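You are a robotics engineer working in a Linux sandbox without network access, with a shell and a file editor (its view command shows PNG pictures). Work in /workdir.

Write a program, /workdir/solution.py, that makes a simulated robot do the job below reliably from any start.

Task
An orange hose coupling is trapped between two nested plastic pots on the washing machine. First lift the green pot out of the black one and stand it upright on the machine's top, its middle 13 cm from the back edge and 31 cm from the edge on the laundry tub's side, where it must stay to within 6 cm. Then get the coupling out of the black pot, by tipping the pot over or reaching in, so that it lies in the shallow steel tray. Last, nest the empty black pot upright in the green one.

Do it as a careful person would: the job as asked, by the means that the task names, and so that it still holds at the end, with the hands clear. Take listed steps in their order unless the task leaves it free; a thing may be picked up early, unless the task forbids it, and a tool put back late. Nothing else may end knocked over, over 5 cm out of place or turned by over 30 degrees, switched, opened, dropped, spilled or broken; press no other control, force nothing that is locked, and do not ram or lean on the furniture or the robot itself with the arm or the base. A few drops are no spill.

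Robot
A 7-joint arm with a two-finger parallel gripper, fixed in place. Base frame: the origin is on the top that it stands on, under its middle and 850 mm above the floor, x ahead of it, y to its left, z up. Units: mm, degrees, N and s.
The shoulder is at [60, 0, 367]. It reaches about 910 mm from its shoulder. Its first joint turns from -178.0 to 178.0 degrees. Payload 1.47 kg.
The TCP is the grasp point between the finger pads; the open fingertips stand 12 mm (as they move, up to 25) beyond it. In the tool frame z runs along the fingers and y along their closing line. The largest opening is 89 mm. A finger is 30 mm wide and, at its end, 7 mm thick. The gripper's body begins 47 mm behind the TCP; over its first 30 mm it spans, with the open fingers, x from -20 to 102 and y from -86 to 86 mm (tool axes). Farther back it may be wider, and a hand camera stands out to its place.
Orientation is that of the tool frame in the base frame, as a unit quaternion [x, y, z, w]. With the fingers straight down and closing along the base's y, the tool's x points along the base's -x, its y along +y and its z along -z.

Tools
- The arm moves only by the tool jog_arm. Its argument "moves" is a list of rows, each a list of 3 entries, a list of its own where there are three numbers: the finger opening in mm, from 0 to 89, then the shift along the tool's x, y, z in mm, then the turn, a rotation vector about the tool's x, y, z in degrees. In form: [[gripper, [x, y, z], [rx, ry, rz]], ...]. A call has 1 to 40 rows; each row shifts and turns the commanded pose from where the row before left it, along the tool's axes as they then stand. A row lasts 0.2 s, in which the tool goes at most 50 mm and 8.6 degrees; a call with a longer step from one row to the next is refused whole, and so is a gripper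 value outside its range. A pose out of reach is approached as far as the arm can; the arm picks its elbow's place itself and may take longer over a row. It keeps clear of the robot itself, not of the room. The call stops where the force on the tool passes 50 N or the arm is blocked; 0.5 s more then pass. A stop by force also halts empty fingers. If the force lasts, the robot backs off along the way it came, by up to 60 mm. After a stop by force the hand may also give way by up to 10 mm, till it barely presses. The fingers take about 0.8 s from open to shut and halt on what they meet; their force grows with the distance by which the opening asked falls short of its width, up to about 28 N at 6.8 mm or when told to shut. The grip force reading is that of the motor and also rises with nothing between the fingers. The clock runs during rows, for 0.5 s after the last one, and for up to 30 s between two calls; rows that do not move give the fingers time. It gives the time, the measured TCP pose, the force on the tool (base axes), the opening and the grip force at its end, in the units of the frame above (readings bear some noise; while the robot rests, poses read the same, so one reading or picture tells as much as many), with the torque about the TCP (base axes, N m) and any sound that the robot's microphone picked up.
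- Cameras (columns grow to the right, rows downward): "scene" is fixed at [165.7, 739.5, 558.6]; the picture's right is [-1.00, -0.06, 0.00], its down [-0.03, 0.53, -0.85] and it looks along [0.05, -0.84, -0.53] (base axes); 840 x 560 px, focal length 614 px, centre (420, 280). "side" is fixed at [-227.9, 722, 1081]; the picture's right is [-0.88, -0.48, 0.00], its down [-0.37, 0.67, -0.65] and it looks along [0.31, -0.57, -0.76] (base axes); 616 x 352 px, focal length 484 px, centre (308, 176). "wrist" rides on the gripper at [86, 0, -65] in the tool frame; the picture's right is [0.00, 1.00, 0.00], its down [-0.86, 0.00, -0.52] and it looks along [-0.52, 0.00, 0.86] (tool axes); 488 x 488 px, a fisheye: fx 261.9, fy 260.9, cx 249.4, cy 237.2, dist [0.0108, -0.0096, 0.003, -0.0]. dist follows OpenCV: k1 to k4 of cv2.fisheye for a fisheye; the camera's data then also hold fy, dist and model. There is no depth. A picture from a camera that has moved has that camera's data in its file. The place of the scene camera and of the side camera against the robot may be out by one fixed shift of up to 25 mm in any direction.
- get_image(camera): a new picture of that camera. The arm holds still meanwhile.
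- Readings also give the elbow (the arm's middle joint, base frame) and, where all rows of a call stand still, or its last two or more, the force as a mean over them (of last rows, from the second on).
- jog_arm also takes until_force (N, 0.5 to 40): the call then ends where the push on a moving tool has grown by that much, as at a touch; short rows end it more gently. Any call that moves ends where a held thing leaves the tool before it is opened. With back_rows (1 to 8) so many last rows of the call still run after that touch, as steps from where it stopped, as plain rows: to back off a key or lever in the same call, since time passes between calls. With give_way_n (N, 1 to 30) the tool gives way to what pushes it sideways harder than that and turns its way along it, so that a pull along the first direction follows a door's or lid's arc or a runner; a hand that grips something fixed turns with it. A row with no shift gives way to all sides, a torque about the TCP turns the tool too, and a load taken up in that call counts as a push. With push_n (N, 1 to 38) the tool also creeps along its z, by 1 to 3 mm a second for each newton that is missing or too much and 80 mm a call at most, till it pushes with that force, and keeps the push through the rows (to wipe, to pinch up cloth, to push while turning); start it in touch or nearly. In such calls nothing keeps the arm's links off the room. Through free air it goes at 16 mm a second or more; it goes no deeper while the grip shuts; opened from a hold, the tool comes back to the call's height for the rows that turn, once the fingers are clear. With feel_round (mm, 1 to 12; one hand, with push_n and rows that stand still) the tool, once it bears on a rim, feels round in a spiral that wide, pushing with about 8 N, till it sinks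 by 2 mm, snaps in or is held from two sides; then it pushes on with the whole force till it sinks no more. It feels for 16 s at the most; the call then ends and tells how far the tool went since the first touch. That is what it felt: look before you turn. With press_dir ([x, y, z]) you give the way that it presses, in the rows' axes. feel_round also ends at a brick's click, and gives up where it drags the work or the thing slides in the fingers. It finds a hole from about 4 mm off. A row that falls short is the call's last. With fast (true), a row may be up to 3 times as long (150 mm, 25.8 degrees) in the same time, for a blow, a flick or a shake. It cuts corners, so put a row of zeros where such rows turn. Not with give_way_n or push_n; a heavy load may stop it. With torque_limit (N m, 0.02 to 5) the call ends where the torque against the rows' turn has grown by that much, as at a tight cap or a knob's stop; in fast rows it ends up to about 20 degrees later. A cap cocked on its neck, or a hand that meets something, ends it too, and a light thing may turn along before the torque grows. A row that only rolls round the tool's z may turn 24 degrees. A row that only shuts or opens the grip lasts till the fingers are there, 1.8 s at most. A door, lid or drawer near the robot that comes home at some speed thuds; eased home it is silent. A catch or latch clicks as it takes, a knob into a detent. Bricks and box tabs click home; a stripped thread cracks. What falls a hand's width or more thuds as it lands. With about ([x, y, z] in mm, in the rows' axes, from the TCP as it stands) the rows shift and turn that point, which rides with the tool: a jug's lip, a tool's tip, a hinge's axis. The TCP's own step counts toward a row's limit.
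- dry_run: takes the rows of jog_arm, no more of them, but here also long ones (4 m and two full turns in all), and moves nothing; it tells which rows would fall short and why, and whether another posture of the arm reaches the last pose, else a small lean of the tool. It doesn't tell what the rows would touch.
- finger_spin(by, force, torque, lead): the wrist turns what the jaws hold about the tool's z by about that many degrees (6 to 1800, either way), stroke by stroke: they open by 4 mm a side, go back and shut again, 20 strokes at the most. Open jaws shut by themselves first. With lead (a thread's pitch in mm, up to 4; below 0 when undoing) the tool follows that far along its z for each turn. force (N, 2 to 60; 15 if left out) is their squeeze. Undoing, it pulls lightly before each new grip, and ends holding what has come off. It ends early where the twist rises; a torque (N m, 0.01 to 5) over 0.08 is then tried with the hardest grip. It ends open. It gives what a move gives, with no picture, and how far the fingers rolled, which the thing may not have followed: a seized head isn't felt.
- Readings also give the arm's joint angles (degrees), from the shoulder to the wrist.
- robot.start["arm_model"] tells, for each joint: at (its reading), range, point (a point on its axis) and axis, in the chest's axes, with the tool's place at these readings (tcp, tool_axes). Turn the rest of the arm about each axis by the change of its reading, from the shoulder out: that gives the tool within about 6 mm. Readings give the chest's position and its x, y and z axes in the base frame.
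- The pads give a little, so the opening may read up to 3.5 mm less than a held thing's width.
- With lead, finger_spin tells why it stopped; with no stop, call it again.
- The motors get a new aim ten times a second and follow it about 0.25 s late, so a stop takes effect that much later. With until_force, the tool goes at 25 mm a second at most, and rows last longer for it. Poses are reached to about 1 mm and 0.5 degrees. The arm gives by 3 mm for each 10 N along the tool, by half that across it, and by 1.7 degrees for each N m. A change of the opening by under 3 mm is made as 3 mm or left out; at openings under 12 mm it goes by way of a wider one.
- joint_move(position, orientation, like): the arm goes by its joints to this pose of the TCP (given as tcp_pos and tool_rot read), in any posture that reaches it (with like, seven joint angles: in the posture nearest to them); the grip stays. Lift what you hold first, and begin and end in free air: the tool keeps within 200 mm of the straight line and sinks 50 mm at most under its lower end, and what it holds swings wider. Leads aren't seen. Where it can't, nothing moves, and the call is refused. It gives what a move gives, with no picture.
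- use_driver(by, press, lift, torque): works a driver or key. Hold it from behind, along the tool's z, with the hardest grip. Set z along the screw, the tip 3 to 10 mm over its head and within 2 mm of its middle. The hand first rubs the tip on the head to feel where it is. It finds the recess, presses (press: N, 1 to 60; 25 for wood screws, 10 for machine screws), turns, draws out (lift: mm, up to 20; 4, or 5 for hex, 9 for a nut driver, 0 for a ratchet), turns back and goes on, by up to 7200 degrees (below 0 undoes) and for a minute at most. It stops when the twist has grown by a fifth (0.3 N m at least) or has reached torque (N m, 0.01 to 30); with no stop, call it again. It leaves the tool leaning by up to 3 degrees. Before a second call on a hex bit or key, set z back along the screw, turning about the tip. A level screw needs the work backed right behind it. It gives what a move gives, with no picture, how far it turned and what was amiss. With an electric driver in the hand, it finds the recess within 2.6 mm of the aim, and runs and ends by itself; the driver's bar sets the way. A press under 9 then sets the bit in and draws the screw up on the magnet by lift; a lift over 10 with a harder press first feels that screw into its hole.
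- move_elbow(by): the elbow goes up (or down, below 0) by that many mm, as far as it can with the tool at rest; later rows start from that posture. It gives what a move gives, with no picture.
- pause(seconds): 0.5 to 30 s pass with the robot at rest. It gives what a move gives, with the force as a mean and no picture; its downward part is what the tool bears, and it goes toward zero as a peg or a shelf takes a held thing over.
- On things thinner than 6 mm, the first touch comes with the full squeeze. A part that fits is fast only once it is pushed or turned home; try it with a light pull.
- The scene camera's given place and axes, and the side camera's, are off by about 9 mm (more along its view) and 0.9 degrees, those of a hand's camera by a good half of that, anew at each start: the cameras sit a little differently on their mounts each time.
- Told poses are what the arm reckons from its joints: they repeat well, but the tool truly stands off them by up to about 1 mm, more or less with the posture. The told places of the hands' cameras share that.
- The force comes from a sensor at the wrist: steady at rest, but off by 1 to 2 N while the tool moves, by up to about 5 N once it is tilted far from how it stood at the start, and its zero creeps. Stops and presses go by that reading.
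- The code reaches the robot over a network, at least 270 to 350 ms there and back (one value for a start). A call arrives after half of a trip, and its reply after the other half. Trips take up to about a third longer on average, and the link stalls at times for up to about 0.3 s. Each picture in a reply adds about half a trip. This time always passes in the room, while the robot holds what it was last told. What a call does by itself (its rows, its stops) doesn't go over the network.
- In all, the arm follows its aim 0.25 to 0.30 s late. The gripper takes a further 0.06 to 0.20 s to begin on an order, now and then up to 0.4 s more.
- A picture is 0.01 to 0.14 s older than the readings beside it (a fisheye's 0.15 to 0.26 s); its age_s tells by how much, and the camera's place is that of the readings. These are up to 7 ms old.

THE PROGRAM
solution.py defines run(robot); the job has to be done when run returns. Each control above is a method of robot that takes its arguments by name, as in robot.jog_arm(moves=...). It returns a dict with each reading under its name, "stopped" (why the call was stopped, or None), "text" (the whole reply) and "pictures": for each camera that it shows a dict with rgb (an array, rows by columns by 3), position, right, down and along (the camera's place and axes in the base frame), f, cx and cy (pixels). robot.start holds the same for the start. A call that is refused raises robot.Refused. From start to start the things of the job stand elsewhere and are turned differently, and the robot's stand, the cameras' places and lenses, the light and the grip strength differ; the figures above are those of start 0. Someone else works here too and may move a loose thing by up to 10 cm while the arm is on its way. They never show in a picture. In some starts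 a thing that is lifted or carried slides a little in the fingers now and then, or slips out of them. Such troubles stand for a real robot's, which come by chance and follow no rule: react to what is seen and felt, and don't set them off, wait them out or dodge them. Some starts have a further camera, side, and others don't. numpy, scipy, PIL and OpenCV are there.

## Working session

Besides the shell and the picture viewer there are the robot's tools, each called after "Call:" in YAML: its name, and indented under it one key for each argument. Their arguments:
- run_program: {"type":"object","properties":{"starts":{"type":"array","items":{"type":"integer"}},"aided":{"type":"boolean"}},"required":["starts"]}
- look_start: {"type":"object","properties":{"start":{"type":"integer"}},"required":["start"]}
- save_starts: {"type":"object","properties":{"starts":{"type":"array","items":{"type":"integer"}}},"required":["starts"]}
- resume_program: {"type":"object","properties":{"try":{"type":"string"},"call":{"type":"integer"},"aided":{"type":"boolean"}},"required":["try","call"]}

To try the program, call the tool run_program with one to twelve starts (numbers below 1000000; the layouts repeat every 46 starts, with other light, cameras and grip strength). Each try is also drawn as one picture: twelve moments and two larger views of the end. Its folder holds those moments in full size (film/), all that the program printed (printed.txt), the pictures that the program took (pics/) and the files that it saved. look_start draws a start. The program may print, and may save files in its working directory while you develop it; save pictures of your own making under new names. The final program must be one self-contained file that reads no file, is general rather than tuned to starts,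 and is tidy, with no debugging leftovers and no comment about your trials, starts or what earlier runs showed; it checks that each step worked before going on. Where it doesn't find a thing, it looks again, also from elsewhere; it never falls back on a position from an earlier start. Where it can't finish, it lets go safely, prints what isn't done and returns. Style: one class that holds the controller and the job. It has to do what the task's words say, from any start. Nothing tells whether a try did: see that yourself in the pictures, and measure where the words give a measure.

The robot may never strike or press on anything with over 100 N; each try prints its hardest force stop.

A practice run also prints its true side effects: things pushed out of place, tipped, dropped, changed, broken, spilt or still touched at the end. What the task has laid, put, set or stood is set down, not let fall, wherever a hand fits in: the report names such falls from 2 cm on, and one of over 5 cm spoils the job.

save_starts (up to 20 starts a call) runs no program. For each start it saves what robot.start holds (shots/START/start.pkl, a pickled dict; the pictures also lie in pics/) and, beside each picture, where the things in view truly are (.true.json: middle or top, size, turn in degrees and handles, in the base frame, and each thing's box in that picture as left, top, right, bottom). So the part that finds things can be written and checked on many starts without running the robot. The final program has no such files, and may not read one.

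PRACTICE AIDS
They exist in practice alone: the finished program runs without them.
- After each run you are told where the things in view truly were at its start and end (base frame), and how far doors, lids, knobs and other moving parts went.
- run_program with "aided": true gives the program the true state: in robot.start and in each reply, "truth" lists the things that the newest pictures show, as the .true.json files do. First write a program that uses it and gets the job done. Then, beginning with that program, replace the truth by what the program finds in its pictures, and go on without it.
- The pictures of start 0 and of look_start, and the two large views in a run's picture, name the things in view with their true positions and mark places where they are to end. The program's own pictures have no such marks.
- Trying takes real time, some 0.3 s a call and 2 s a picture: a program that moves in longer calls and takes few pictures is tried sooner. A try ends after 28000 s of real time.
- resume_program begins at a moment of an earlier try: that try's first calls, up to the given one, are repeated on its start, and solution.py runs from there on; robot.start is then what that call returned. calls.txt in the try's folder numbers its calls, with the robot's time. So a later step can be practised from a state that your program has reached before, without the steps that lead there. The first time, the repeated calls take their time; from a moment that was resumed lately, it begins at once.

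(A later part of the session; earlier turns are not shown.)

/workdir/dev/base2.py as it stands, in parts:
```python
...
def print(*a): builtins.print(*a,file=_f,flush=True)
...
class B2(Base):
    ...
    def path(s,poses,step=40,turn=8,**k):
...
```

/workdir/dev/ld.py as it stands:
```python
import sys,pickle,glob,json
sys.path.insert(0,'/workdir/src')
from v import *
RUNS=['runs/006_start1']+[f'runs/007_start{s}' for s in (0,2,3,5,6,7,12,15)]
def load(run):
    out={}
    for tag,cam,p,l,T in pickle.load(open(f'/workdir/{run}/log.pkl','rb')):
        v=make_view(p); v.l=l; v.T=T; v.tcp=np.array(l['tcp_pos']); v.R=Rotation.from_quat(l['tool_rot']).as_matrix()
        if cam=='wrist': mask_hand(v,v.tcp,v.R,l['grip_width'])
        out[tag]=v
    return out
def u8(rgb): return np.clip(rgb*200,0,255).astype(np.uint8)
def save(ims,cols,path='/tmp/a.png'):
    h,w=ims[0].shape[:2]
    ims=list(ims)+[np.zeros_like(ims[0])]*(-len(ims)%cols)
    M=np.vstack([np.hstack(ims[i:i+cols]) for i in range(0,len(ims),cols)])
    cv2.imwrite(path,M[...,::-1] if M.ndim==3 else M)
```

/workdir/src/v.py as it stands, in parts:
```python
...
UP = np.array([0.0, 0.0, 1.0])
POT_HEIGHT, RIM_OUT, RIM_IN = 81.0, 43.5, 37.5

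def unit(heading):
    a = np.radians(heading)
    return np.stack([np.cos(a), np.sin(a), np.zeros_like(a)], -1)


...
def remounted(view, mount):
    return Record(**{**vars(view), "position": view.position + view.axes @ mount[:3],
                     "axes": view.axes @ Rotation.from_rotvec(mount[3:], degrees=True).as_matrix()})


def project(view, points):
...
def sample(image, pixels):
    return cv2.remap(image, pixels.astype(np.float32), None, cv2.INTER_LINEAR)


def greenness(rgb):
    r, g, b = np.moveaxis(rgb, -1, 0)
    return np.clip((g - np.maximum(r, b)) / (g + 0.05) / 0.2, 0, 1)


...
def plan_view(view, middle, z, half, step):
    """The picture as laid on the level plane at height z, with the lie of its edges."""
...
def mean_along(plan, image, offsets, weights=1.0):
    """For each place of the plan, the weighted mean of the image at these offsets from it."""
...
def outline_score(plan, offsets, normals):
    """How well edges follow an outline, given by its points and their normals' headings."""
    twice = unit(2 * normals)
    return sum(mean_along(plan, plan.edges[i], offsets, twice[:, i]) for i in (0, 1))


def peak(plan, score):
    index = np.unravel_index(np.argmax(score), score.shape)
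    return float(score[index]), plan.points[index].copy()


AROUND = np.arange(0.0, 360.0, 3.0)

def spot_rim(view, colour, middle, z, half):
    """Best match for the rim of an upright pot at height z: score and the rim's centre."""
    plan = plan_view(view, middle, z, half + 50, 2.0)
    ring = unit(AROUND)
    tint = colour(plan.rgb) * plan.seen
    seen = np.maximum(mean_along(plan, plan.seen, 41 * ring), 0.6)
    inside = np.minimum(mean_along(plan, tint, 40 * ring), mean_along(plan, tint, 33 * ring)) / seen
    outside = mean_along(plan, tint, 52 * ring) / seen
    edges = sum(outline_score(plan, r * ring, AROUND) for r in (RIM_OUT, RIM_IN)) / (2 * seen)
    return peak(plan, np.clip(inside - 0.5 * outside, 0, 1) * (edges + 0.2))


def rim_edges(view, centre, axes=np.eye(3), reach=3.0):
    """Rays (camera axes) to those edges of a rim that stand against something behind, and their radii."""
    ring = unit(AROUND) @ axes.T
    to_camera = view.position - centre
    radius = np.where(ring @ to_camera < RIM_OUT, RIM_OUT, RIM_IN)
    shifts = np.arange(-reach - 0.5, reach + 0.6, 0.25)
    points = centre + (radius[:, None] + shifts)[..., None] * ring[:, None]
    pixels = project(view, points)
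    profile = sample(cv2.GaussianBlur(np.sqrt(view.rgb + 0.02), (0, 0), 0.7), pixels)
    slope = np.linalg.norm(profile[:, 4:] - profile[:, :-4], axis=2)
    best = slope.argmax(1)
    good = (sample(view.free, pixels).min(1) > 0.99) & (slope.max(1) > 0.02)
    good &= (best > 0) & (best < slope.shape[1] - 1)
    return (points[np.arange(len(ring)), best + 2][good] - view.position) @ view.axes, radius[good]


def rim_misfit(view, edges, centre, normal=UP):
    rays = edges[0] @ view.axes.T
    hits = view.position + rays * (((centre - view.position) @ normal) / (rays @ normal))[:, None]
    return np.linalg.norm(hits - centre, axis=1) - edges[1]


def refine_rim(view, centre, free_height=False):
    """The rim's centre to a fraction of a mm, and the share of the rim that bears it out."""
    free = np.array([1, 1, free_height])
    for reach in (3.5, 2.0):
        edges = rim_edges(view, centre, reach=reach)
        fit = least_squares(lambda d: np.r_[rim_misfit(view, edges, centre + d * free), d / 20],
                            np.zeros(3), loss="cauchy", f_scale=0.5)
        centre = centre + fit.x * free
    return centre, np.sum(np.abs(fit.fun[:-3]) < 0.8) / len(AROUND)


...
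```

View /tmp/a.png

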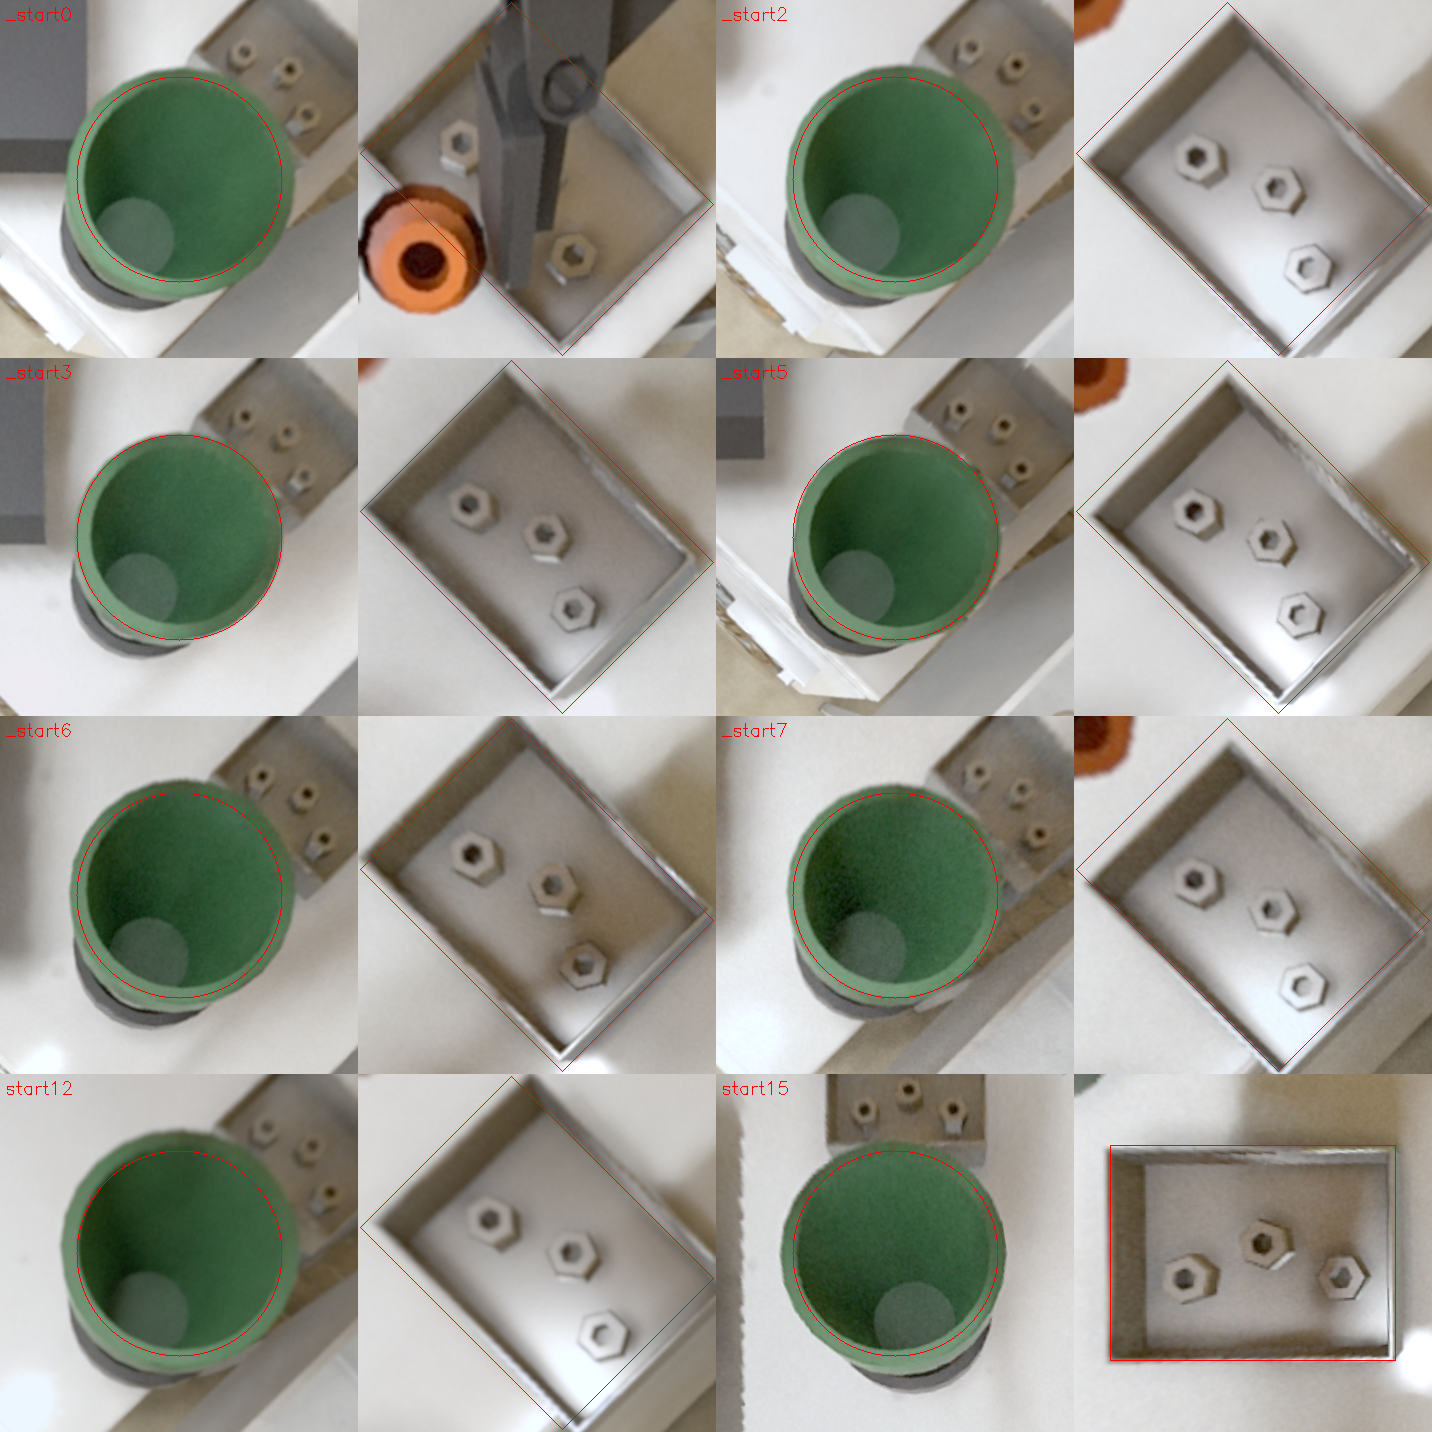

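```bash
cd /workdir && cat > /tmp/t.py <<'E'
import sys; sys.path.insert(0,'/workdir/dev')
from ld import *
import v as VV
np.set_printoptions(suppress=True,precision=1,linewidth=200)
VV.RIM_OUT,VV.RIM_IN=47.,41.
def best(v,col,z):
    sc,c=spot_rim(v,col,np.array([200,50,0]),z,380)
    d=np.linalg.norm(v.position-c); ray=(c-v.position)
    o=[]
    for k in np.arange(0.86,1.15,0.02):
        q=v.position+ray*k; o.append(spot_rim(v,col,q,q[2],10))
    return max(o,key=lambda a:a[0])
for r in RUNS:
  V=load(r); vs=[];E=[];q=[];C=[]
  for t in ['s1','s2','c1','c2','c3','c4','c5','pre_green']:
    v=V[t]; sc,c=best(v,greenness,133); c,sh=refine_rim(v,c,True); vs.append(v); E.append(rim_edges(v,c,reach=2)); q.append(round(sh,2)); C.append(c)
  tc=np.array([x['centre'] for x in V['c3'].T if x['name']=='plastic pot' and x['centre'][2]>80][0])+[0,0,40]
  for usef in (0,1):
    def mis(x):
      o=[]
      for v,e in zip(vs,E):
        ray=e[0]/np.linalg.norm(e[0],axis=1)[:,None]; th=np.arccos(ray[:,2])*(1+x[11]*usef/100); d=ray[:,:2]/np.linalg.norm(ray[:,:2],axis=1)[:,None]
        ray=np.c_[d*np.sin(th)[:,None],np.cos(th)]
        o.append(rim_misfit(remounted(v,x[:6]),(ray,e[1]+np.where(e[1]>45,x[9],x[10])),tc+x[6:9]))
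      return o
    f=lambda x:np.r_[np.concatenate(mis(x)),x/100]
    x=least_squares(f,np.zeros(12),loss='soft_l1',f_scale=.5).x; x=least_squares(f,x,loss='cauchy',f_scale=.5).x
    print(r[-7:],'m',x[:6],'dc',x[6:9],'R',x[9:11]+[47,41],'f',x[11:],'mis',np.array([np.median(abs(m)) for m in mis(x)]),np.array(q) if not usef else '')
E
python /tmp/t.py
```

```text
_start1 m [-4.1  1.5 -9.8 -0.2 -0.3 -0.5] dc [ 1.1 -0.2  0.5] R [46.4 39.5] f [0.] mis [0.3 0.5 0.3 0.2 0.1 0.2 0.2 0.2] [0.8 0.6 0.9 0.9 0.9 0.9 0.9 0.8]
_start1 m [-4.3  1.4 -9.  -0.2 -0.3 -0.6] dc [ 1.1 -0.2  0.5] R [46.4 39.5] f [0.4] mis [0.3 0.5 0.3 0.2 0.2 0.2 0.2 0.2] 
_start0 m [ 1.8 -1.5  3.6  0.1  0.   0.3] dc [-0.5  1.   1.1] R [46.3 39.3] f [0.] mis [0.3 0.9 0.5 0.2 0.2 0.4 0.3 0.2] [0.8 0.3 0.8 0.9 0.8 0.9 0.9 0.8]
_start0 m [ 1.9 -1.5  3.2  0.1 -0.   0.3] dc [-0.5  1.   1.1] R [46.3 39.3] f [-0.2] mis [0.3 0.9 0.5 0.2 0.2 0.3 0.3 0.2] 
_start2 m [-0.6  1.5  6.9 -0.4 -0.  -0. ] dc [-1.3  0.7  0.5] R [46.5 39.5] f [0.] mis [0.3 0.4 0.3 0.2 0.1 0.4 0.2 0.3] [1.  0.7 0.9 0.9 0.9 0.9 0.9 0.8]
_start2 m [-0.9  1.1  7.9 -0.5  0.1 -0.1] dc [-1.3  0.7  0.5] R [46.5 39.5] f [0.5] mis [0.3 0.4 0.2 0.2 0.1 0.4 0.2 0.2] 
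_start3 m [  0.6  -2.4 -12.6  -0.4  -0.1  -0. ] dc [-0.4  0.7  0.7] R [46.4 39.8] f [0.] mis [0.5 0.4 6.2 0.2 0.3 0.3 0.3 0.2] [0.5 0.7 0.6 0.9 0.9 0.9 0.8 0.8]
_start3 m [  1.   -2.4 -11.   -0.4  -0.2  -0. ] dc [-0.4  0.7  0.8] R [46.5 39.9] f [1.] mis [0.5 0.4 6.5 0.2 0.2 0.3 0.3 0.3] 
_start5 m [ -0.    3.  -10.4   0.1   0.1  -0.2] dc [-0.2  0.7  0.5] R [46.4 39.5] f [0.] mis [0.3 0.5 0.3 0.2 0.1 0.2 0.3 0.2] [0.8 0.5 0.9 1.  0.9 0.9 0.4 0.8]
_start5 m [-0.2  2.7 -9.2  0.   0.1 -0.2] dc [-0.2  0.8  0.5] R [46.5 39.5] f [0.5] mis [0.3 0.4 0.3 0.2 0.1 0.2 0.3 0.2] 
_start6 m [-4.7 -2.5 -0.3  0.1  0.4  0.2] dc [-0.5  0.8  1.4] R [46.4 39.6] f [0.] mis [0.3 0.5 0.3 0.2 0.2 0.3 0.3 0.2] [0.9 0.8 0.8 0.9 0.9 0.8 0.9 0.8]
_start6 m [-5.1 -3.1  1.1 -0.1  0.5  0.1] dc [-0.5  0.8  1.5] R [46.5 39.7] f [0.9] mis [0.3 0.4 0.3 0.2 0.2 0.2 0.3 0.2] 
_start7 m [-0.8  5.  -0.7 -0.   0.9  0.3] dc [ 0.9 -0.4  0.5] R [46.3 39.1] f [0.] mis [0.3 0.3 0.2 0.2 0.2 0.3 0.2 3.4] [0.8 0.7 0.9 0.9 0.9 0.9 0.8 0.3]
_start7 m [-0.9  5.  -0.4 -0.   0.9  0.3] dc [ 0.9 -0.4  0.5] R [46.3 39.1] f [0.1] mis [0.3 0.3 0.2 0.2 0.2 0.3 0.2 3.3] 
start12 m [-5.1  0.5 10.3 -0.3  0.   0.8] dc [ 0.6 -0.2  1.9] R [46.5 39.3] f [0.] mis [0.3 0.3 6.4 0.4 0.2 0.4 0.2 0.5] [0.8 0.8 0.4 0.8 0.8 0.8 0.8 0.4]
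start12 m [-5.6 -0.9 12.4 -0.7  0.2  0.8] dc [ 0.7 -0.2  1.9] R [46.5 39.5] f [1.2] mis [0.3 0.3 6.  0.2 0.2 0.3 0.2 0.6] 
start15 m [-0.6  1.   2.2  0.3 -0.  -0.3] dc [-1.1  1.1  1.3] R [46.3 39.5] f [0.] mis [0.2 0.2 0.2 0.2 0.2 0.3 0.3 0.2] [0.9 0.9 0.9 0.9 1.  0.9 0.3 0.8]
start15 m [-0.7  1.   2.4  0.3  0.  -0.3] dc [-1.1  1.1  1.3] R [46.3 39.6] f [0.1] mis [0.2 0.2 0.2 0.2 0.2 0.3 0.3 0.2] 
```

```bash
cd /workdir && python - <<'E'
s=open('src/v.py').read()
s=s.replace("81.0, 43.5, 37.5","81.5, 46.4, 39.5")
s=s[:s.index('def spot_rim')]+'''def spot_rim(view, colour, middle, z, half):
    """Best match for the rim of an upright pot at height z: its score and the rim's centre."""
    plan = plan_view(view, middle, z, half + 56, 2.0)
    ring = unit(AROUND)
    tint = colour(plan.rgb) * plan.seen
    seen = np.maximum(mean_along(plan, plan.seen, 43 * ring), 0.6)
    inside = np.minimum(mean_along(plan, tint, 43 * ring), mean_along(plan, tint, 35 * ring)) / seen
    outside = mean_along(plan, tint, 55 * ring) / seen
    edges = sum(outline_score(plan, r * ring, AROUND) for r in (RIM_OUT, RIM_IN)) / (2 * seen)
    return peak(plan, np.clip(inside - 0.5 * outside, 0, 1) * (edges + 0.2))


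'''+s[s.index('def rim_edges'):]
s=s[:s.index('def refine_rim')]+'''def refine_rim(view, centre):
    """The rim's centre to a fraction of a mm, and the share of the rim that bears it out."""
    for reach in (3.5, 2.5, 2.0):
        edges = rim_edges(view, centre, reach=reach)
        fit = least_squares(lambda d: np.r_[rim_misfit(view, edges, centre + d), d / 20],
                            np.zeros(3), loss="cauchy", f_scale=0.5)
        centre = centre + fit.x
    return np.sum(np.abs(fit.fun[:-3]) < 0.9) / len(AROUND), centre


def find_rim(view, colour, middle, half, heights):
    """Centre of an upright pot's rim, its height told by its size, or None."""
    score, centre = max((spot_rim(view, colour, middle, z, half) for z in heights), key=first)
    if score < 0.4:
        return None
    along_ray = [view.position + (centre - view.position) * k for k in np.arange(0.88, 1.13, 0.04)]
    share, centre = max((refine_rim(view, spot_rim(view, colour, p, p[2], 8)[1]) for p in along_ray), key=first)
    return Record(centre=centre, share=share, score=score)


def first(pair):
    return pair[0]


def fit_mount(views, centres, height):
    """The hand camera's true seat (shift, turn) from views of one rim, and each view's misfit."""
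    start = np.r_[np.median(centres, 0)[:2], height]
    edges = [rim_edges(view, centre, reach=2.0) for view, centre in zip(views, centres)]

    def misfits(x):
        return [rim_misfit(remounted(view, x[:6]), e, start + x[6:]) for view, e in zip(views, edges)]

    def residuals(x):
        return np.r_[np.concatenate(misfits(x)) / 3, x[:6] / [16, 16, 16, 1.6, 1.6, 1.6], x[8] / 4]

    x = least_squares(residuals, np.zeros(9), loss="soft_l1", f_scale=0.3).x
    edges = [rim_edges(remounted(view, x[:6]), start + x[6:]) for view in views]
    x = least_squares(residuals, x, loss="cauchy", f_scale=0.25).x
    return x[:6], start + x[6:], [np.sum(np.abs(m) < 1.0) / len(AROUND) for m in misfits(x)]
'''
open('src/v.py','w').write(s)
E
cat > /tmp/t.py <<'E'
import sys; sys.path.insert(0,'/workdir/dev')
from ld import *
import time
np.set_printoptions(suppress=True,precision=1,linewidth=200)
ims=[]; M={}; O=np.array([200,50,0])
def tr(v,z,c):
    P=[np.array(x['centre']) for x in v.T if x['name']=='plastic pot' and abs(x['centre'][2]+40-z)<6]
    return min(P,key=lambda p:np.linalg.norm(p[:2]-c[:2]))*[1,1,0]+[0,0,z] if P else np.full(3,np.nan)
for r in RUNS:
  V=load(r); vs=[];cs=[];q=[]
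  for t in ['s1','c1','c3','c4','c5']:
    v=V[t]; f=find_rim(v,greenness,O,380,[133]); vs.append(v); cs.append(f.centre); q.append(round(f.share,2))
  m,c,mis=fit_mount(vs,cs,133.5); M[r]=m
  print(r[-7:],m,'err',c-tr(V['s1'],133,c),'mis',np.array(mis),np.array(q))
  o=[]
  for t,col,z in [('s1',greenness,133),('pre_green',greenness,133),('rel_green',greenness,81),('over_black',blackness,81),('pre_coup',blackness,81),('pre_black',blackness,81),('end',blackness,106)]:
    if t not in V: continue
    v=remounted(V[t],m); t0=time.time(); f=find_rim(v,col,O,380,[81,106,133])
    o.append(f'{t[:7]}:{f.score:.2f},{f.share:.2f}{(f.centre-tr(v,z,f.centre))}' if f else t+' none')
  print('    ',' '.join(o))
print(time.time()-t0)
pickle.dump(M,open('/tmp/mounts.pkl','wb'))
E
python /tmp/t.py
```

```text
_start1 [-4.3  1.9 -9.7 -0.2 -0.3 -0.5] err [ 1.1 -0.2  0.7] mis [0.9 0.9 1.  1.  1. ] [0.9 0.9 1.  1.  1. ]
     s1:1.00,0.91[ 1.  -0.2  0.5] pre_gre:0.91,0.82[0.8 0.2 1.1] rel_gre:1.00,0.83[0.8 0.7 0.8] over_bl:0.93,0.82[ 0.6 -0.3  0.2] pre_cou:0.95,0.68[0.7 0.  0.6] pre_bla:0.96,0.83[ 0.1 -0.5  0.3] end:0.75,0.85[1.6 0.9 1.2]
_start0 [ 0.2 -1.7  3.4  0.1  0.6 -0.3] err [-0.4  0.9  1. ] mis [0.9 0.9 0.9 0.9 1. ] [0.9 0.9 0.9 1.  1. ]
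     s1:1.10,0.89[-0.3  0.8 -0.4] pre_gre:0.96,0.82[-0.2  1.5  1.2] rel_gre:0.81,0.86[0.6 1.6 1.1] over_bl:0.75,0.72[0.5 0.5 0.7] pre_cou:0.73,0.62[0.2 0.4 0.8] pre_bla:0.62,0.66[-24.2   2.3 -23.1] end:0.68,0.49[nan nan nan]
_start2 [-2.1  2.1  7.2 -0.3  0.4 -0.2] err [-1.3  0.6  1. ] mis [1.  0.9 1.  0.9 1. ] [1.  0.9 1.  0.9 1. ]
     s1:1.13,0.97[-1.3  0.5  2.1] pre_gre:1.05,0.83[-2.1  0.8  0.8] rel_gre:0.98,0.85[0.1 1.3 0.8] over_bl:0.73,0.78[-1.8  0.5  0.4] pre_cou:0.83,0.68[-2.2  0.6  0.8] pre_bla:1.04,0.84[-1.7  1.2  0.2] end:0.82,0.86[-0.8  0.8  2.1]
_start3 [  0.2  -2.1 -12.1  -0.5  -0.   -0.3] err [-0.7  0.6  1.2] mis [0.7 0.9 1.  0.9 0.9] [0.7 0.6 1.  1.  0.9]
     s1:0.97,0.70[-0.9  2.5 -0.3] pre_gre:0.96,0.83[-0.9  1.   0.9] rel_gre:0.93,0.86[ 0.8 -0.4  1. ] over_bl:0.76,0.81[-0.7 -0.1  0.6] pre_cou:0.78,0.55[-0.7 -0.1  0.7] pre_bla:1.00,0.68[-1.1  0.4  1. ] end:0.58,0.49[nan nan nan]
_start5 [-0.8  3.  -9.9  0.1  0.3 -0.3] err [-0.2  0.7  0.4] mis [0.9 0.9 0.9 1.  0.9] [0.9 1.  0.9 1.  0.9]
     s1:1.12,0.99[ -1.1  -1.6 -64.4] pre_gre:1.02,0.85[-0.3  0.6  0. ] rel_gre:0.93,0.85[0.1 1.7 0.4] over_bl:0.83,0.78[-0.6  0.8  0.1] pre_cou:0.90,0.62[-0.7  0.8  0.3] pre_bla:1.06,0.86[ 0.1  1.1 -0.1] end:0.74,0.80[-0.1  1.6  0.6]
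_start6 [-3.7 -2.1 -0.2  0.1  0.   0.9] err [-0.5  0.8  1.6] mis [0.9 0.9 1.  1.  1. ] [0.9 0.9 1.  0.9 1. ]
     s1:1.09,0.87[-0.5  0.6  0.7] pre_gre:0.92,0.80[-1.5  0.7  1.6] rel_gre:0.95,0.82[-1.4  0.8  1.6] over_bl:0.94,0.76[-0.9 -0.5  1.1] pre_cou:0.75,0.66[-1.3 -0.4  1.6] pre_bla:0.96,0.83[-1.5  0.7  1.4] end:0.82,0.81[-2.   1.   2.1]
_start7 [-0.9  4.7 -1.4 -0.1  0.9  0.4] err [ 0.9 -0.4  0.6] mis [0.9 1.  0.9 0.9 1. ] [0.9 1.  0.9 0.8 0.9]
     s1:1.10,0.92[ -2.4  -4.5 -63.9] pre_gre:0.96,0.82[ 0.2 -0.4  0.7] rel_gre:0.79,0.86[-0.6  0.6  0.5] over_bl:0.70,0.76[ 0.5 -0.8 -0. ] pre_cou:0.86,0.66[ 0.7 -0.8  0.7] pre_bla:0.97,0.80[-0.6  0.   1.1] end:0.72,0.82[1.8 0.4 1.5]
start12 [-5.4 -0.1 10.6 -0.3  0.1  0.9] err [ 0.9 -0.2  1.5] mis [1.  1.  1.  0.9 1. ] [1.  1.  1.  0.8 1. ]
     s1:1.15,0.97[ 0.6 -0.4  2.1] pre_gre:0.89,0.81[ 0.4 -0.7  1. ] rel_gre:0.99,0.83[ 0.9 -0.5  1.4] over_bl:0.84,0.73[ 0.5 -0.4  0.7] pre_cou:0.90,0.63[ 0.3 -0.1  1.1] pre_bla:0.98,0.83[0.6 0.2 0.9] end:0.81,0.80[ 0.4 -0.5  2.1]
start15 [-0.8  1.   2.2  0.2  0.  -0.3] err [-1.1  1.1  1.2] mis [0.9 0.9 1.  0.9 1. ] [0.9 1.  1.  0.9 1. ]
     s1:1.08,0.96[-1.1  1.1  1.1] pre_gre:0.94,0.82[-1.3  1.2  1.1] rel_gre:0.91,0.85[-0.4  2.6  1.7] over_bl:0.90,0.76[-1.6  0.8  0.6] pre_cou:0.79,0.68[-1.6  1.1  1.1] pre_bla:1.04,0.85[-1.2  1.3  0.9] end:0.69,0.83[-0.3  2.   1.3]
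0.3049161434173584
```

```bash
cd /workdir && python - <<'E'
s=open('src/v.py').read()
s=s.replace('''    share, centre = max((refine_rim(view, spot_rim(view, colour, p, p[2], 8)[1]) for p in along_ray), key=first)
    return Record(centre=centre, share=share, score=score)
''','''    rims = []
    for point in along_ray:
        score, centre = spot_rim(view, colour, point, point[2], 8)
        share, centre = refine_rim(view, centre)
        rims.append(Record(centre=centre, share=share, score=score))
    return max(rims, key=lambda rim: rim.share + 0.3 * rim.score)
''')
s+='''

def frame(yaw):
    return Rotation.from_euler("z", yaw, degrees=True).as_matrix()


def rectangle(size, yaw, spacing):
    """Points round a centred rectangle, and the headings of its outward normals."""
    points, normals = [], []
    for side in range(4):
        out, run = size[side % 2] / 2, size[1 - side % 2] / 2
        along = np.arange(-run + spacing / 2, run, spacing)
        points.append(out * unit(yaw + 90 * side) + along[:, None] * unit(yaw + 90 * side + 90))
        normals.append(np.full(len(along), yaw + 90.0 * side))
    return np.concatenate(points), np.concatenate(normals)


TOP_SIZE = (600.0, 550.0)
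SHOULDER = np.array([60.0, 0.0, 0.0])


def find_top(views):
    """The machine's top: its middle, and its yaw, whose y points to the brick wall."""
    plans = [plan_view(view, SHOULDER, 0.0, 720, 4.0) for view in views]
    cover = sum(plan.seen for plan in plans)

    def merged(images):
        return sum(image * plan.seen for image, plan in zip(images, plans)) / np.maximum(cover, 1)

    value = [plan.rgb.max(2) for plan in plans]
    chroma = [1 - plan.rgb.min(2) / (v + 0.03) for plan, v in zip(plans, value)]
    white = merged([np.clip((v - 0.25) / 0.4, 0, 1) * np.clip((0.45 - c) / 0.3, 0, 1) for v, c in zip(value, chroma)])
    brick = merged([np.clip(((p.rgb[..., 0] - p.rgb[..., 1]) / (v + 0.05) - 0.1) / 0.1, 0, 1) for p, v in zip(plans, value)])
    plan = plans[0]
    plan.edges = [merged([p.edges[i] for p in plans]) for i in (0, 1)]
    near = np.linalg.norm(plan.points - SHOULDER, axis=2) < 380

    def score(yaw):
        points, normals = rectangle(TOP_SIZE, yaw, 4.0)
        step = 10 * unit(normals)
        contrast = mean_along(plan, white, np.r_[points - step, points + step], np.repeat([2, -2], len(points)))
        area = np.concatenate([points * k for k in (0.4, 0.6, 0.75, 0.9)])
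        return peak(plan, near * (outline_score(plan, points, normals) + contrast + mean_along(plan, white, area))) + (yaw,)

    yaw = max(map(score, np.arange(0, 180, 3.0)), key=first)[2]
    quality, centre, yaw = max(map(score, yaw + np.arange(-2, 2.1, 1.0)), key=first)
    beyond = np.array([(x, y, 0) for x in range(-240, 241, 20) for y in range(305, 400, 15)], float)
    bricks = [sample(brick, ((centre + beyond @ frame(a).T - plan.points[0, 0]) / plan.step)[None, :, :2]).mean() for a in yaw + np.arange(0, 360, 90)]
    return Record(centre=centre, yaw=yaw, quality=quality, bricks=bricks, white=white, brick=brick, plan=plan)
'''
open('src/v.py','w').write(s)
E
cat > /tmp/t.py <<'E'
import sys; sys.path.insert(0,'/workdir/dev')
from ld import *
import time
np.set_printoptions(suppress=True,precision=2,linewidth=200)
ims=[]; M=pickle.load(open('/tmp/mounts.pkl','rb'))
for r in RUNS:
  V=load(r); t0=time.time()
  f=find_top([remounted(V[t],M[r]) for t in ('s1','s2')])
  T=[t for t in V['s1'].T if t['name']=='washing machine top'][0]
  print(r[-7:],(f.centre-T['top'])@frame(T['yaw']),f.yaw,T['yaw'],round(f.quality,2),np.array(f.bricks),round(time.time()-t0,1))
  o=u8(np.dstack([f.brick*.8+f.white,f.white,f.white])); P=(rectangle(TOP_SIZE,f.yaw,30)[0]+f.centre-f.plan.points[0,0])/4
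  for p in P: cv2.circle(o,(int(p[0]),int(p[1])),1,(0,255,0),-1)
  ims.append(o)
save(ims[:8],4)
E
python /tmp/t.py
```

```text
_start1 [-0.   -5.66  0.  ] 45.0 -135.0 1.69 [0.01 0.18 0.87 0.11] 1.3
_start0 [-2.12  3.54  0.  ] 46.0 -135.0 1.78 [0.03 0.17 0.83 0.11] 1.4
_start2 [-0.71  0.71  0.  ] 46.0 -135.0 1.72 [0.02 0.2  0.85 0.1 ] 1.4
_start3 [-26.16 -31.82   0.  ] 135.0 -135.0 1.25 [0.   0.18 0.02 0.06] 1.4
_start5 [0. 0. 0.] 45.0 -135.0 1.74 [0.05 0.2  0.88 0.13] 1.4
_start6 [ 2.12 -2.12  0.  ] 45.0 -135.0 1.74 [0.01 0.13 0.75 0.1 ] 1.3
_start7 [0.71 0.71 0.  ] 46.0 -135.0 1.63 [0.03 0.17 0.85 0.09] 1.3
start12 [-0.71  0.71  0.  ] 46.0 -135.0 1.57 [0.02 0.17 0.81 0.1 ] 1.3
start15 [ 0. -5.  0.] 0.0 180.0 1.81 [0.01 0.15 0.8  0.13] 1.3
```

View /tmp/a.png

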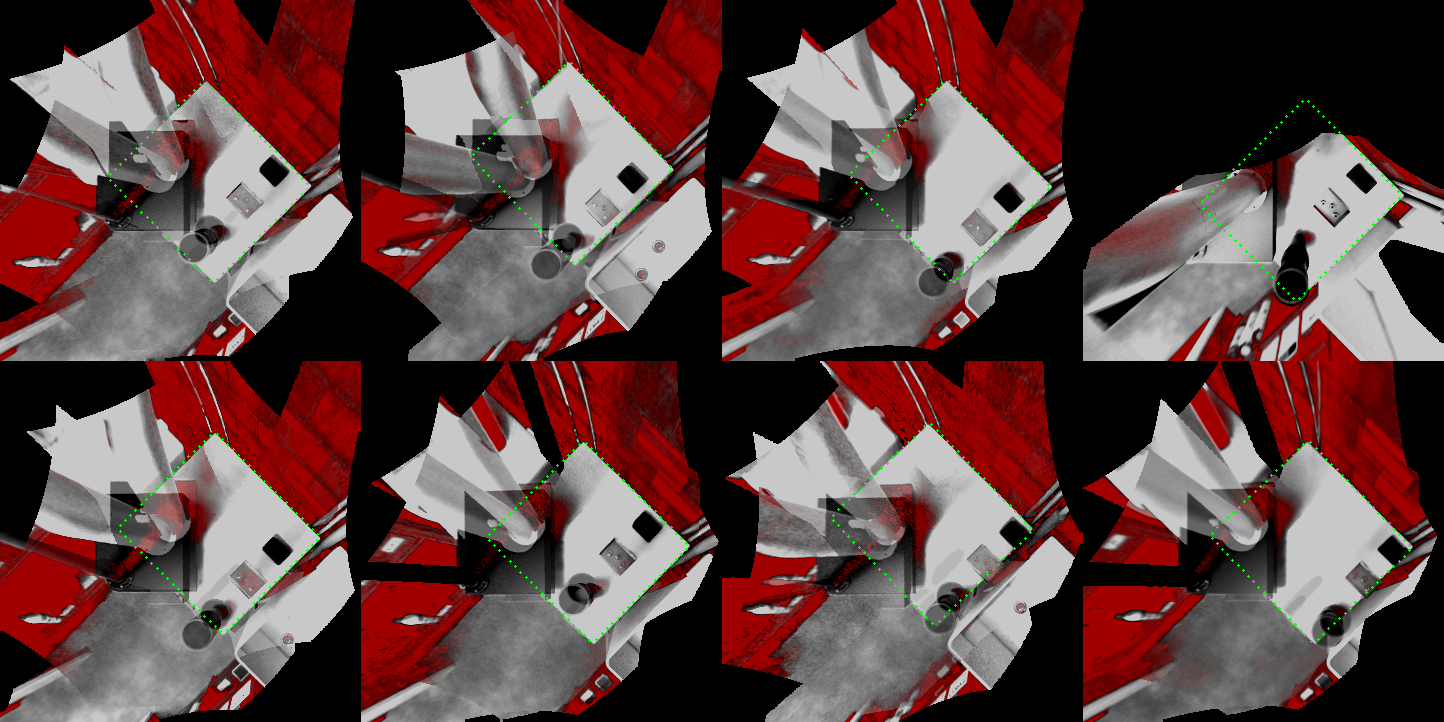

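```bash
cd /workdir && python - <<'E'
s=open('src/v.py').read()
s=s[:s.index('def find_top')]+'''def find_top(views):
    """The machine's top: its middle and its yaw, with y pointing to the brick wall; or None."""
    plans = [plan_view(view, SHOULDER, 0.0, 720, 4.0) for view in views]
    cover = np.maximum(sum(plan.seen for plan in plans), 1)

    def merged(measure):
        return sum(measure(plan) * plan.seen for plan in plans) / cover

    white, brick = merged(lambda p: whiteness(p.rgb)), merged(lambda p: brickness(p.rgb))
    plan = Record(**{**vars(plans[0]), "edges": merged(lambda p: np.array(p.edges))})
    under_robot = np.linalg.norm(plan.points - SHOULDER, axis=2) < 380
    beyond = np.array([(x, y, 0.0) for x in range(-240, 241, 12) for y in range(305, 390, 12)])

    def match(yaw):
        points, normals = rectangle(TOP_SIZE, yaw, 4.0)
        step = 10 * unit(normals)
        contrast = mean_along(plan, white, np.r_[points - step, points + step], np.repeat([2, -2], len(points)))
        area = mean_along(plan, white, np.concatenate([points * k for k in (0.4, 0.6, 0.75, 0.9)]))
        wall = mean_along(plan, brick, beyond @ frame(yaw).T)
        score = (outline_score(plan, points, normals) + contrast + area) * np.minimum(0.5 + wall, 1)
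        return *peak(plan, score * under_robot), yaw

    yaw = max(map(match, np.arange(-180, 180, 4.0)), key=first)[2]
    score, centre, yaw = max(map(match, yaw + np.arange(-3, 3.1, 1.0)), key=first)
    return Record(centre=centre, yaw=yaw, score=score) if score > 0.3 else None


def whiteness(rgb):
    value = rgb.max(-1)
    return np.clip((value - 0.25) / 0.4, 0, 1) * np.clip((rgb.min(-1) / (value + 0.03) - 0.55) / 0.3, 0, 1)


def brickness(rgb):
    return np.clip((rgb[..., 0] - rgb[..., 1]) / (rgb.max(-1) + 0.05) / 0.1 - 1, 0, 1)


TRAY_SIZE, TRAY_HEIGHT, TRAY_FLOOR = (120.0, 90.0), 22.0, 3.0
NUT_RADIUS, NUT_TOP = 11.5, 13.0


def find_tray(view, middle, half):
    """The tray's middle and the heading of its long side, or None."""
    def match(plan, yaw):
        points, normals = rectangle(np.subtract(TRAY_SIZE, 1), yaw, plan.step)
        sides = [outline_score(plan, points[normals == n], normals[normals == n]) for n in np.unique(normals)]
        score = 0.7 * np.mean(sides, 0) + 0.3 * np.min(sides, 0)
        return *peak(plan, score * (1 - mean_along(plan, greenness(plan.rgb), 0.5 * points))), yaw

    plan = plan_view(view, middle, TRAY_HEIGHT, half + 76, 2.5)
    _, centre, yaw = max((match(plan, yaw) for yaw in np.arange(0, 180, 4.0)), key=first)
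    plan = plan_view(view, centre, TRAY_HEIGHT, 84, 1.0)
    score, centre, yaw = max((match(plan, yaw) for yaw in yaw + np.arange(-4, 4.1, 1.0)), key=first)
    return Record(centre=centre * [1, 1, 0], yaw=yaw, score=score) if score > 0.1 else None


def find_nuts(view, tray):
    """Middles of the nuts that lie in the tray."""
    plan = plan_view(view, tray.centre, NUT_TOP, 85, 1.0)
    ring = unit(AROUND)
    rim, bore = (np.max([outline_score(plan, r * ring, AROUND) for r in radii], 0) for radii in ((10, 11), (5, 6)))
    inside = np.all(np.abs((plan.points - tray.centre) @ frame(tray.yaw))[..., :2] < np.divide(TRAY_SIZE, 2) - 9, 2)
    score = (rim + bore) / 2 * inside
    nuts = []
    while True:
        value, centre = peak(plan, score)
        nuts.append((value,centre * [1, 1, 0]))
        if value < 0.3 or len(nuts)>5:
            return nuts
        score[np.linalg.norm(plan.points - centre, axis=2) < 18] = 0
'''
open('src/v.py','w').write(s)
E
cat > /tmp/t.py <<'E'
import sys; sys.path.insert(0,'/workdir/dev')
from ld import *
import time
np.set_printoptions(suppress=True,precision=1,linewidth=200)
ims=[]; M=pickle.load(open('/tmp/mounts.pkl','rb'))
for r in RUNS:
  V={k:remounted(v,M[r]) for k,v in load(r).items()}; t0=time.time()
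  T=[t for t in V['s1'].T if t['name']=='washing machine top'][0]
  o=[]
  for tags in (['s1'],['s1','c1'],['s1','s2']):
    f=find_top([V[t] for t in tags]); o.append(f"{((f.centre-T['top'])@frame(T['yaw']))[:2]} {f.yaw} {f.score:.2f}")
  print(r[-7:],*o,round(time.time()-t0,1)); o=[]
  for t in ('s1','s2','c1','over_black','tray1','tray2','tray_done'):
    Tt=[x for x in V[t].T if x['name']=='parts tray']
    if not Tt: continue
    Tt=Tt[0]; t0=time.time()
    f=find_tray(V[t],np.array(T['top']),310 if t[0] in 'sco' else 110)
    o.append(f"{t}{(f.centre-Tt['centre'])[:2]}{(f.yaw-Tt['yaw']+90)%180-90:.0f} {f.score:.2f}" if f else t+' none')
    if t in('tray1','s2') and f:
      N=[np.array(x['centre']) for x in V[t].T if x['name']=='hex nut']
      o.append('nuts '+' '.join(f'{s:.2f}/{min([np.linalg.norm((c-n)[:2]) for n in N]+[99]):.0f}' for s,c in find_nuts(V[t],f)))
  print('    ',*o)
E
python /tmp/t.py
```

```text
_start1 [-0.  -5.7] -135.0 1.44 [ 2.8 -2.8] -135.0 1.42 [-0.  -5.7] -135.0 1.69 7.0
     s1[ 2.5 -1.5]-1 0.78 s2[ 8.  -2.5]0 0.74 nuts 0.69/1 0.64/2 0.60/2 0.26/46 c1[ 3. -2.]-2 0.82 over_black[ 2. -3.]0 0.80 tray1[ 1. -1.]0 0.85 nuts 0.83/1 0.78/0 0.73/0 0.52/22 0.25/40 tray2[1.5 0. ]-1 0.90 tray_done[2.  0.5]0 0.83
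_start0 [-4.9  0.7] -134.0 1.34 [-4.9  6.4] -133.0 1.34 [-2.1  3.5] -134.0 1.78 6.7
     s1[3.5 3.5]0 0.77 s2[0. 0.]1 0.84 nuts 0.58/2 0.35/4 0.32/26 0.29/44 c1[2.5 2. ]0 0.87 over_black[ 3.  -0.5]0 0.85 tray1[-216.    8.]-45 0.15 nuts 0.22/99 tray2[-69.5 -65. ]0 0.26 tray_done[0. 0.]0 0.84
_start2 [-3.5  3.5] -135.0 1.36 [-3.5 -2.1] -135.0 1.38 [-0.7  0.7] -134.0 1.72 7.6
     s1[1. 1.]1 0.81 s2[ 6. -2.]1 0.72 nuts 0.69/1 0.66/1 0.62/1 0.27/51 c1[ 1.  -0.5]0 0.86 over_black[ 1.5 -2. ]0 0.88 tray1[-1.   0.5]-1 0.81 nuts 0.80/2 0.74/2 0.64/3 0.36/20 0.35/17 0.30/16 tray2[ 59.5 -44.5]87 0.32 tray_done[ 5.  -0.5]-2 0.76
_start3 [-212.8    2.1] -138.0 0.86 [-207.2   -3.5] -137.0 0.92 [-212.8    2.1] -138.0 0.89 6.8
     s1[ 4.5 -9.5]0 0.76 s2[ 4.5 -8.5]1 0.71 nuts 0.70/2 0.63/2 0.62/2 0.23/20 c1[1. 1.]0 0.85 over_black[ 1.  -1.5]0 0.83 tray1[-1.5  0.5]0 0.81 nuts 0.85/3 0.79/4 0.71/3 0.61/23 0.25/22 tray2[4.5 6. ]0 0.45 tray_done[-1.  1.]0 0.80
_start5 [-257.4    2.8] -137.0 1.38 [-257.4    2.8] -137.0 1.39 [0. 0.] -135.0 1.74 6.9
     s1[2. 0.]0 0.83 s2[ 0.5 -0.5]0 0.86 nuts 0.76/2 0.67/1 0.39/1 0.34/27 0.28/48 c1[ 1. -1.]0 0.84 over_black[ 0.5 -2. ]0 0.87 tray1[0. 0.]-1 0.83 nuts 0.82/1 0.75/1 0.64/2 0.47/22 0.32/17 0.30/17 tray2[  10.5 -126. ]31 0.19 tray_done[0.5 0.5]-1 0.80
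_start6 [ 2.1 -7.8] -136.0 1.52 [ 2.1 -7.8] -136.0 1.51 [ 2.1 -2.1] -135.0 1.74 6.4
     s1[-7.5  6. ]-1 0.76 s2[ 0.  -0.5]0 0.79 nuts 0.65/2 0.61/0 0.59/2 0.28/18 c1[-0.5 -3. ]-1 0.83 over_black[-1. -5.]-1 0.84 tray1[ 0.5 -0.5]0 0.89 nuts 0.83/2 0.76/2 0.66/2 0.61/24 0.28/29 tray2[ 0. -1.]-1 0.71 tray_done[-0.5 -1.5]-1 0.82
_start7 [ 0.7 -4.9] -135.0 1.31 [ 0.7 -4.9] -135.0 1.26 [0.7 0.7] -134.0 1.63 7.1
     s1[-6.5  6. ]-1 0.63 s2[ 3. -6.]0 0.60 nuts 0.64/1 0.62/1 0.59/2 0.30/21 c1[ 0.  -1.5]-1 0.67 over_black[ 3.5 -0.5]0 0.78 tray1[-305.5  -21. ]-48 0.17 nuts 0.27/99 tray2[-223.5  -26.5]58 0.12 tray_done[-169.  -195.5]-84 0.11
start12 [-3.5 -2.1] -135.0 1.41 [-77.1  -2.1] -135.0 1.42 [-0.7  0.7] -134.0 1.57 7.4
     s1[ 2.  -1.5]2 0.70 s2[ 0.5 -0.5]-1 0.73 nuts 0.59/2 0.50/2 0.45/2 0.40/31 0.23/49 c1[ 3. -2.]-1 0.70 over_black[ 5.5 -1.5]0 0.78 tray1[-253.5 -248.5]-5 0.21 nuts 0.18/99 tray2[-107. -183.]84 0.20 tray_done[-129. -151.]83 0.20
start15 [ 0. -5.] -180.0 1.55 [ 0. -5.] -180.0 1.60 [ 0. -5.] -180.0 1.82 7.5
     s1[0. 0.]0 0.79 s2[ 0. -1.]-2 0.68 nuts 0.73/3 0.65/3 0.65/2 0.26/47 c1[-1.  0.]-1 0.85 over_black[-2.5 -1. ]0 0.89 tray1[-2.5  1.5]0 0.87 nuts 0.83/3 0.81/4 0.67/4 0.51/23 0.35/21 0.30/19 tray2[-0.5  1.5]0 0.74 tray_done[0.5 1. ]1 0.85
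```

```bash
cd /workdir && cat >> src/v.py <<'E'


def orangeness(rgb):
    r, g, b = np.moveaxis(rgb, -1, 0)
    return np.clip(((r - g) / (r + 0.04) - 0.38) / 0.12, 0, 1) * np.clip((r - g) / 0.1, 0, 1)
E
cat > /tmp/t.py <<'E'
import sys; sys.path.insert(0,'/workdir/dev')
from ld import *
ims=[]; M=pickle.load(open('/tmp/mounts.pkl','rb'))
for r in (RUNS[2],RUNS[5],RUNS[6],RUNS[8]):
  V={k:remounted(v,M[r]) for k,v in load(r).items()}; a=[];b=[]
  for t in ('over_black','pre_coup','lift_coup','carry_coup','open_coup','regrip_coup','tray_open','tray_done'):
    v=V[t]; c=[x for x in v.T if x['name']=='hose coupling']
    u=project(v,np.array(c[0]['centre'])) if c else [250,270]
    crop=cv2.resize(cv2.getRectSubPix(v.rgb,(96,96),(float(u[0]),float(u[1]))),(192,192),interpolation=cv2.INTER_CUBIC)
    a.append(u8(np.abs(crop)**0.7)); b.append(u8(np.dstack([orangeness(crop)]*3)))
  ims+=a+b
save(ims,8)
E
python /tmp/t.py
```

```text
(no output)
```

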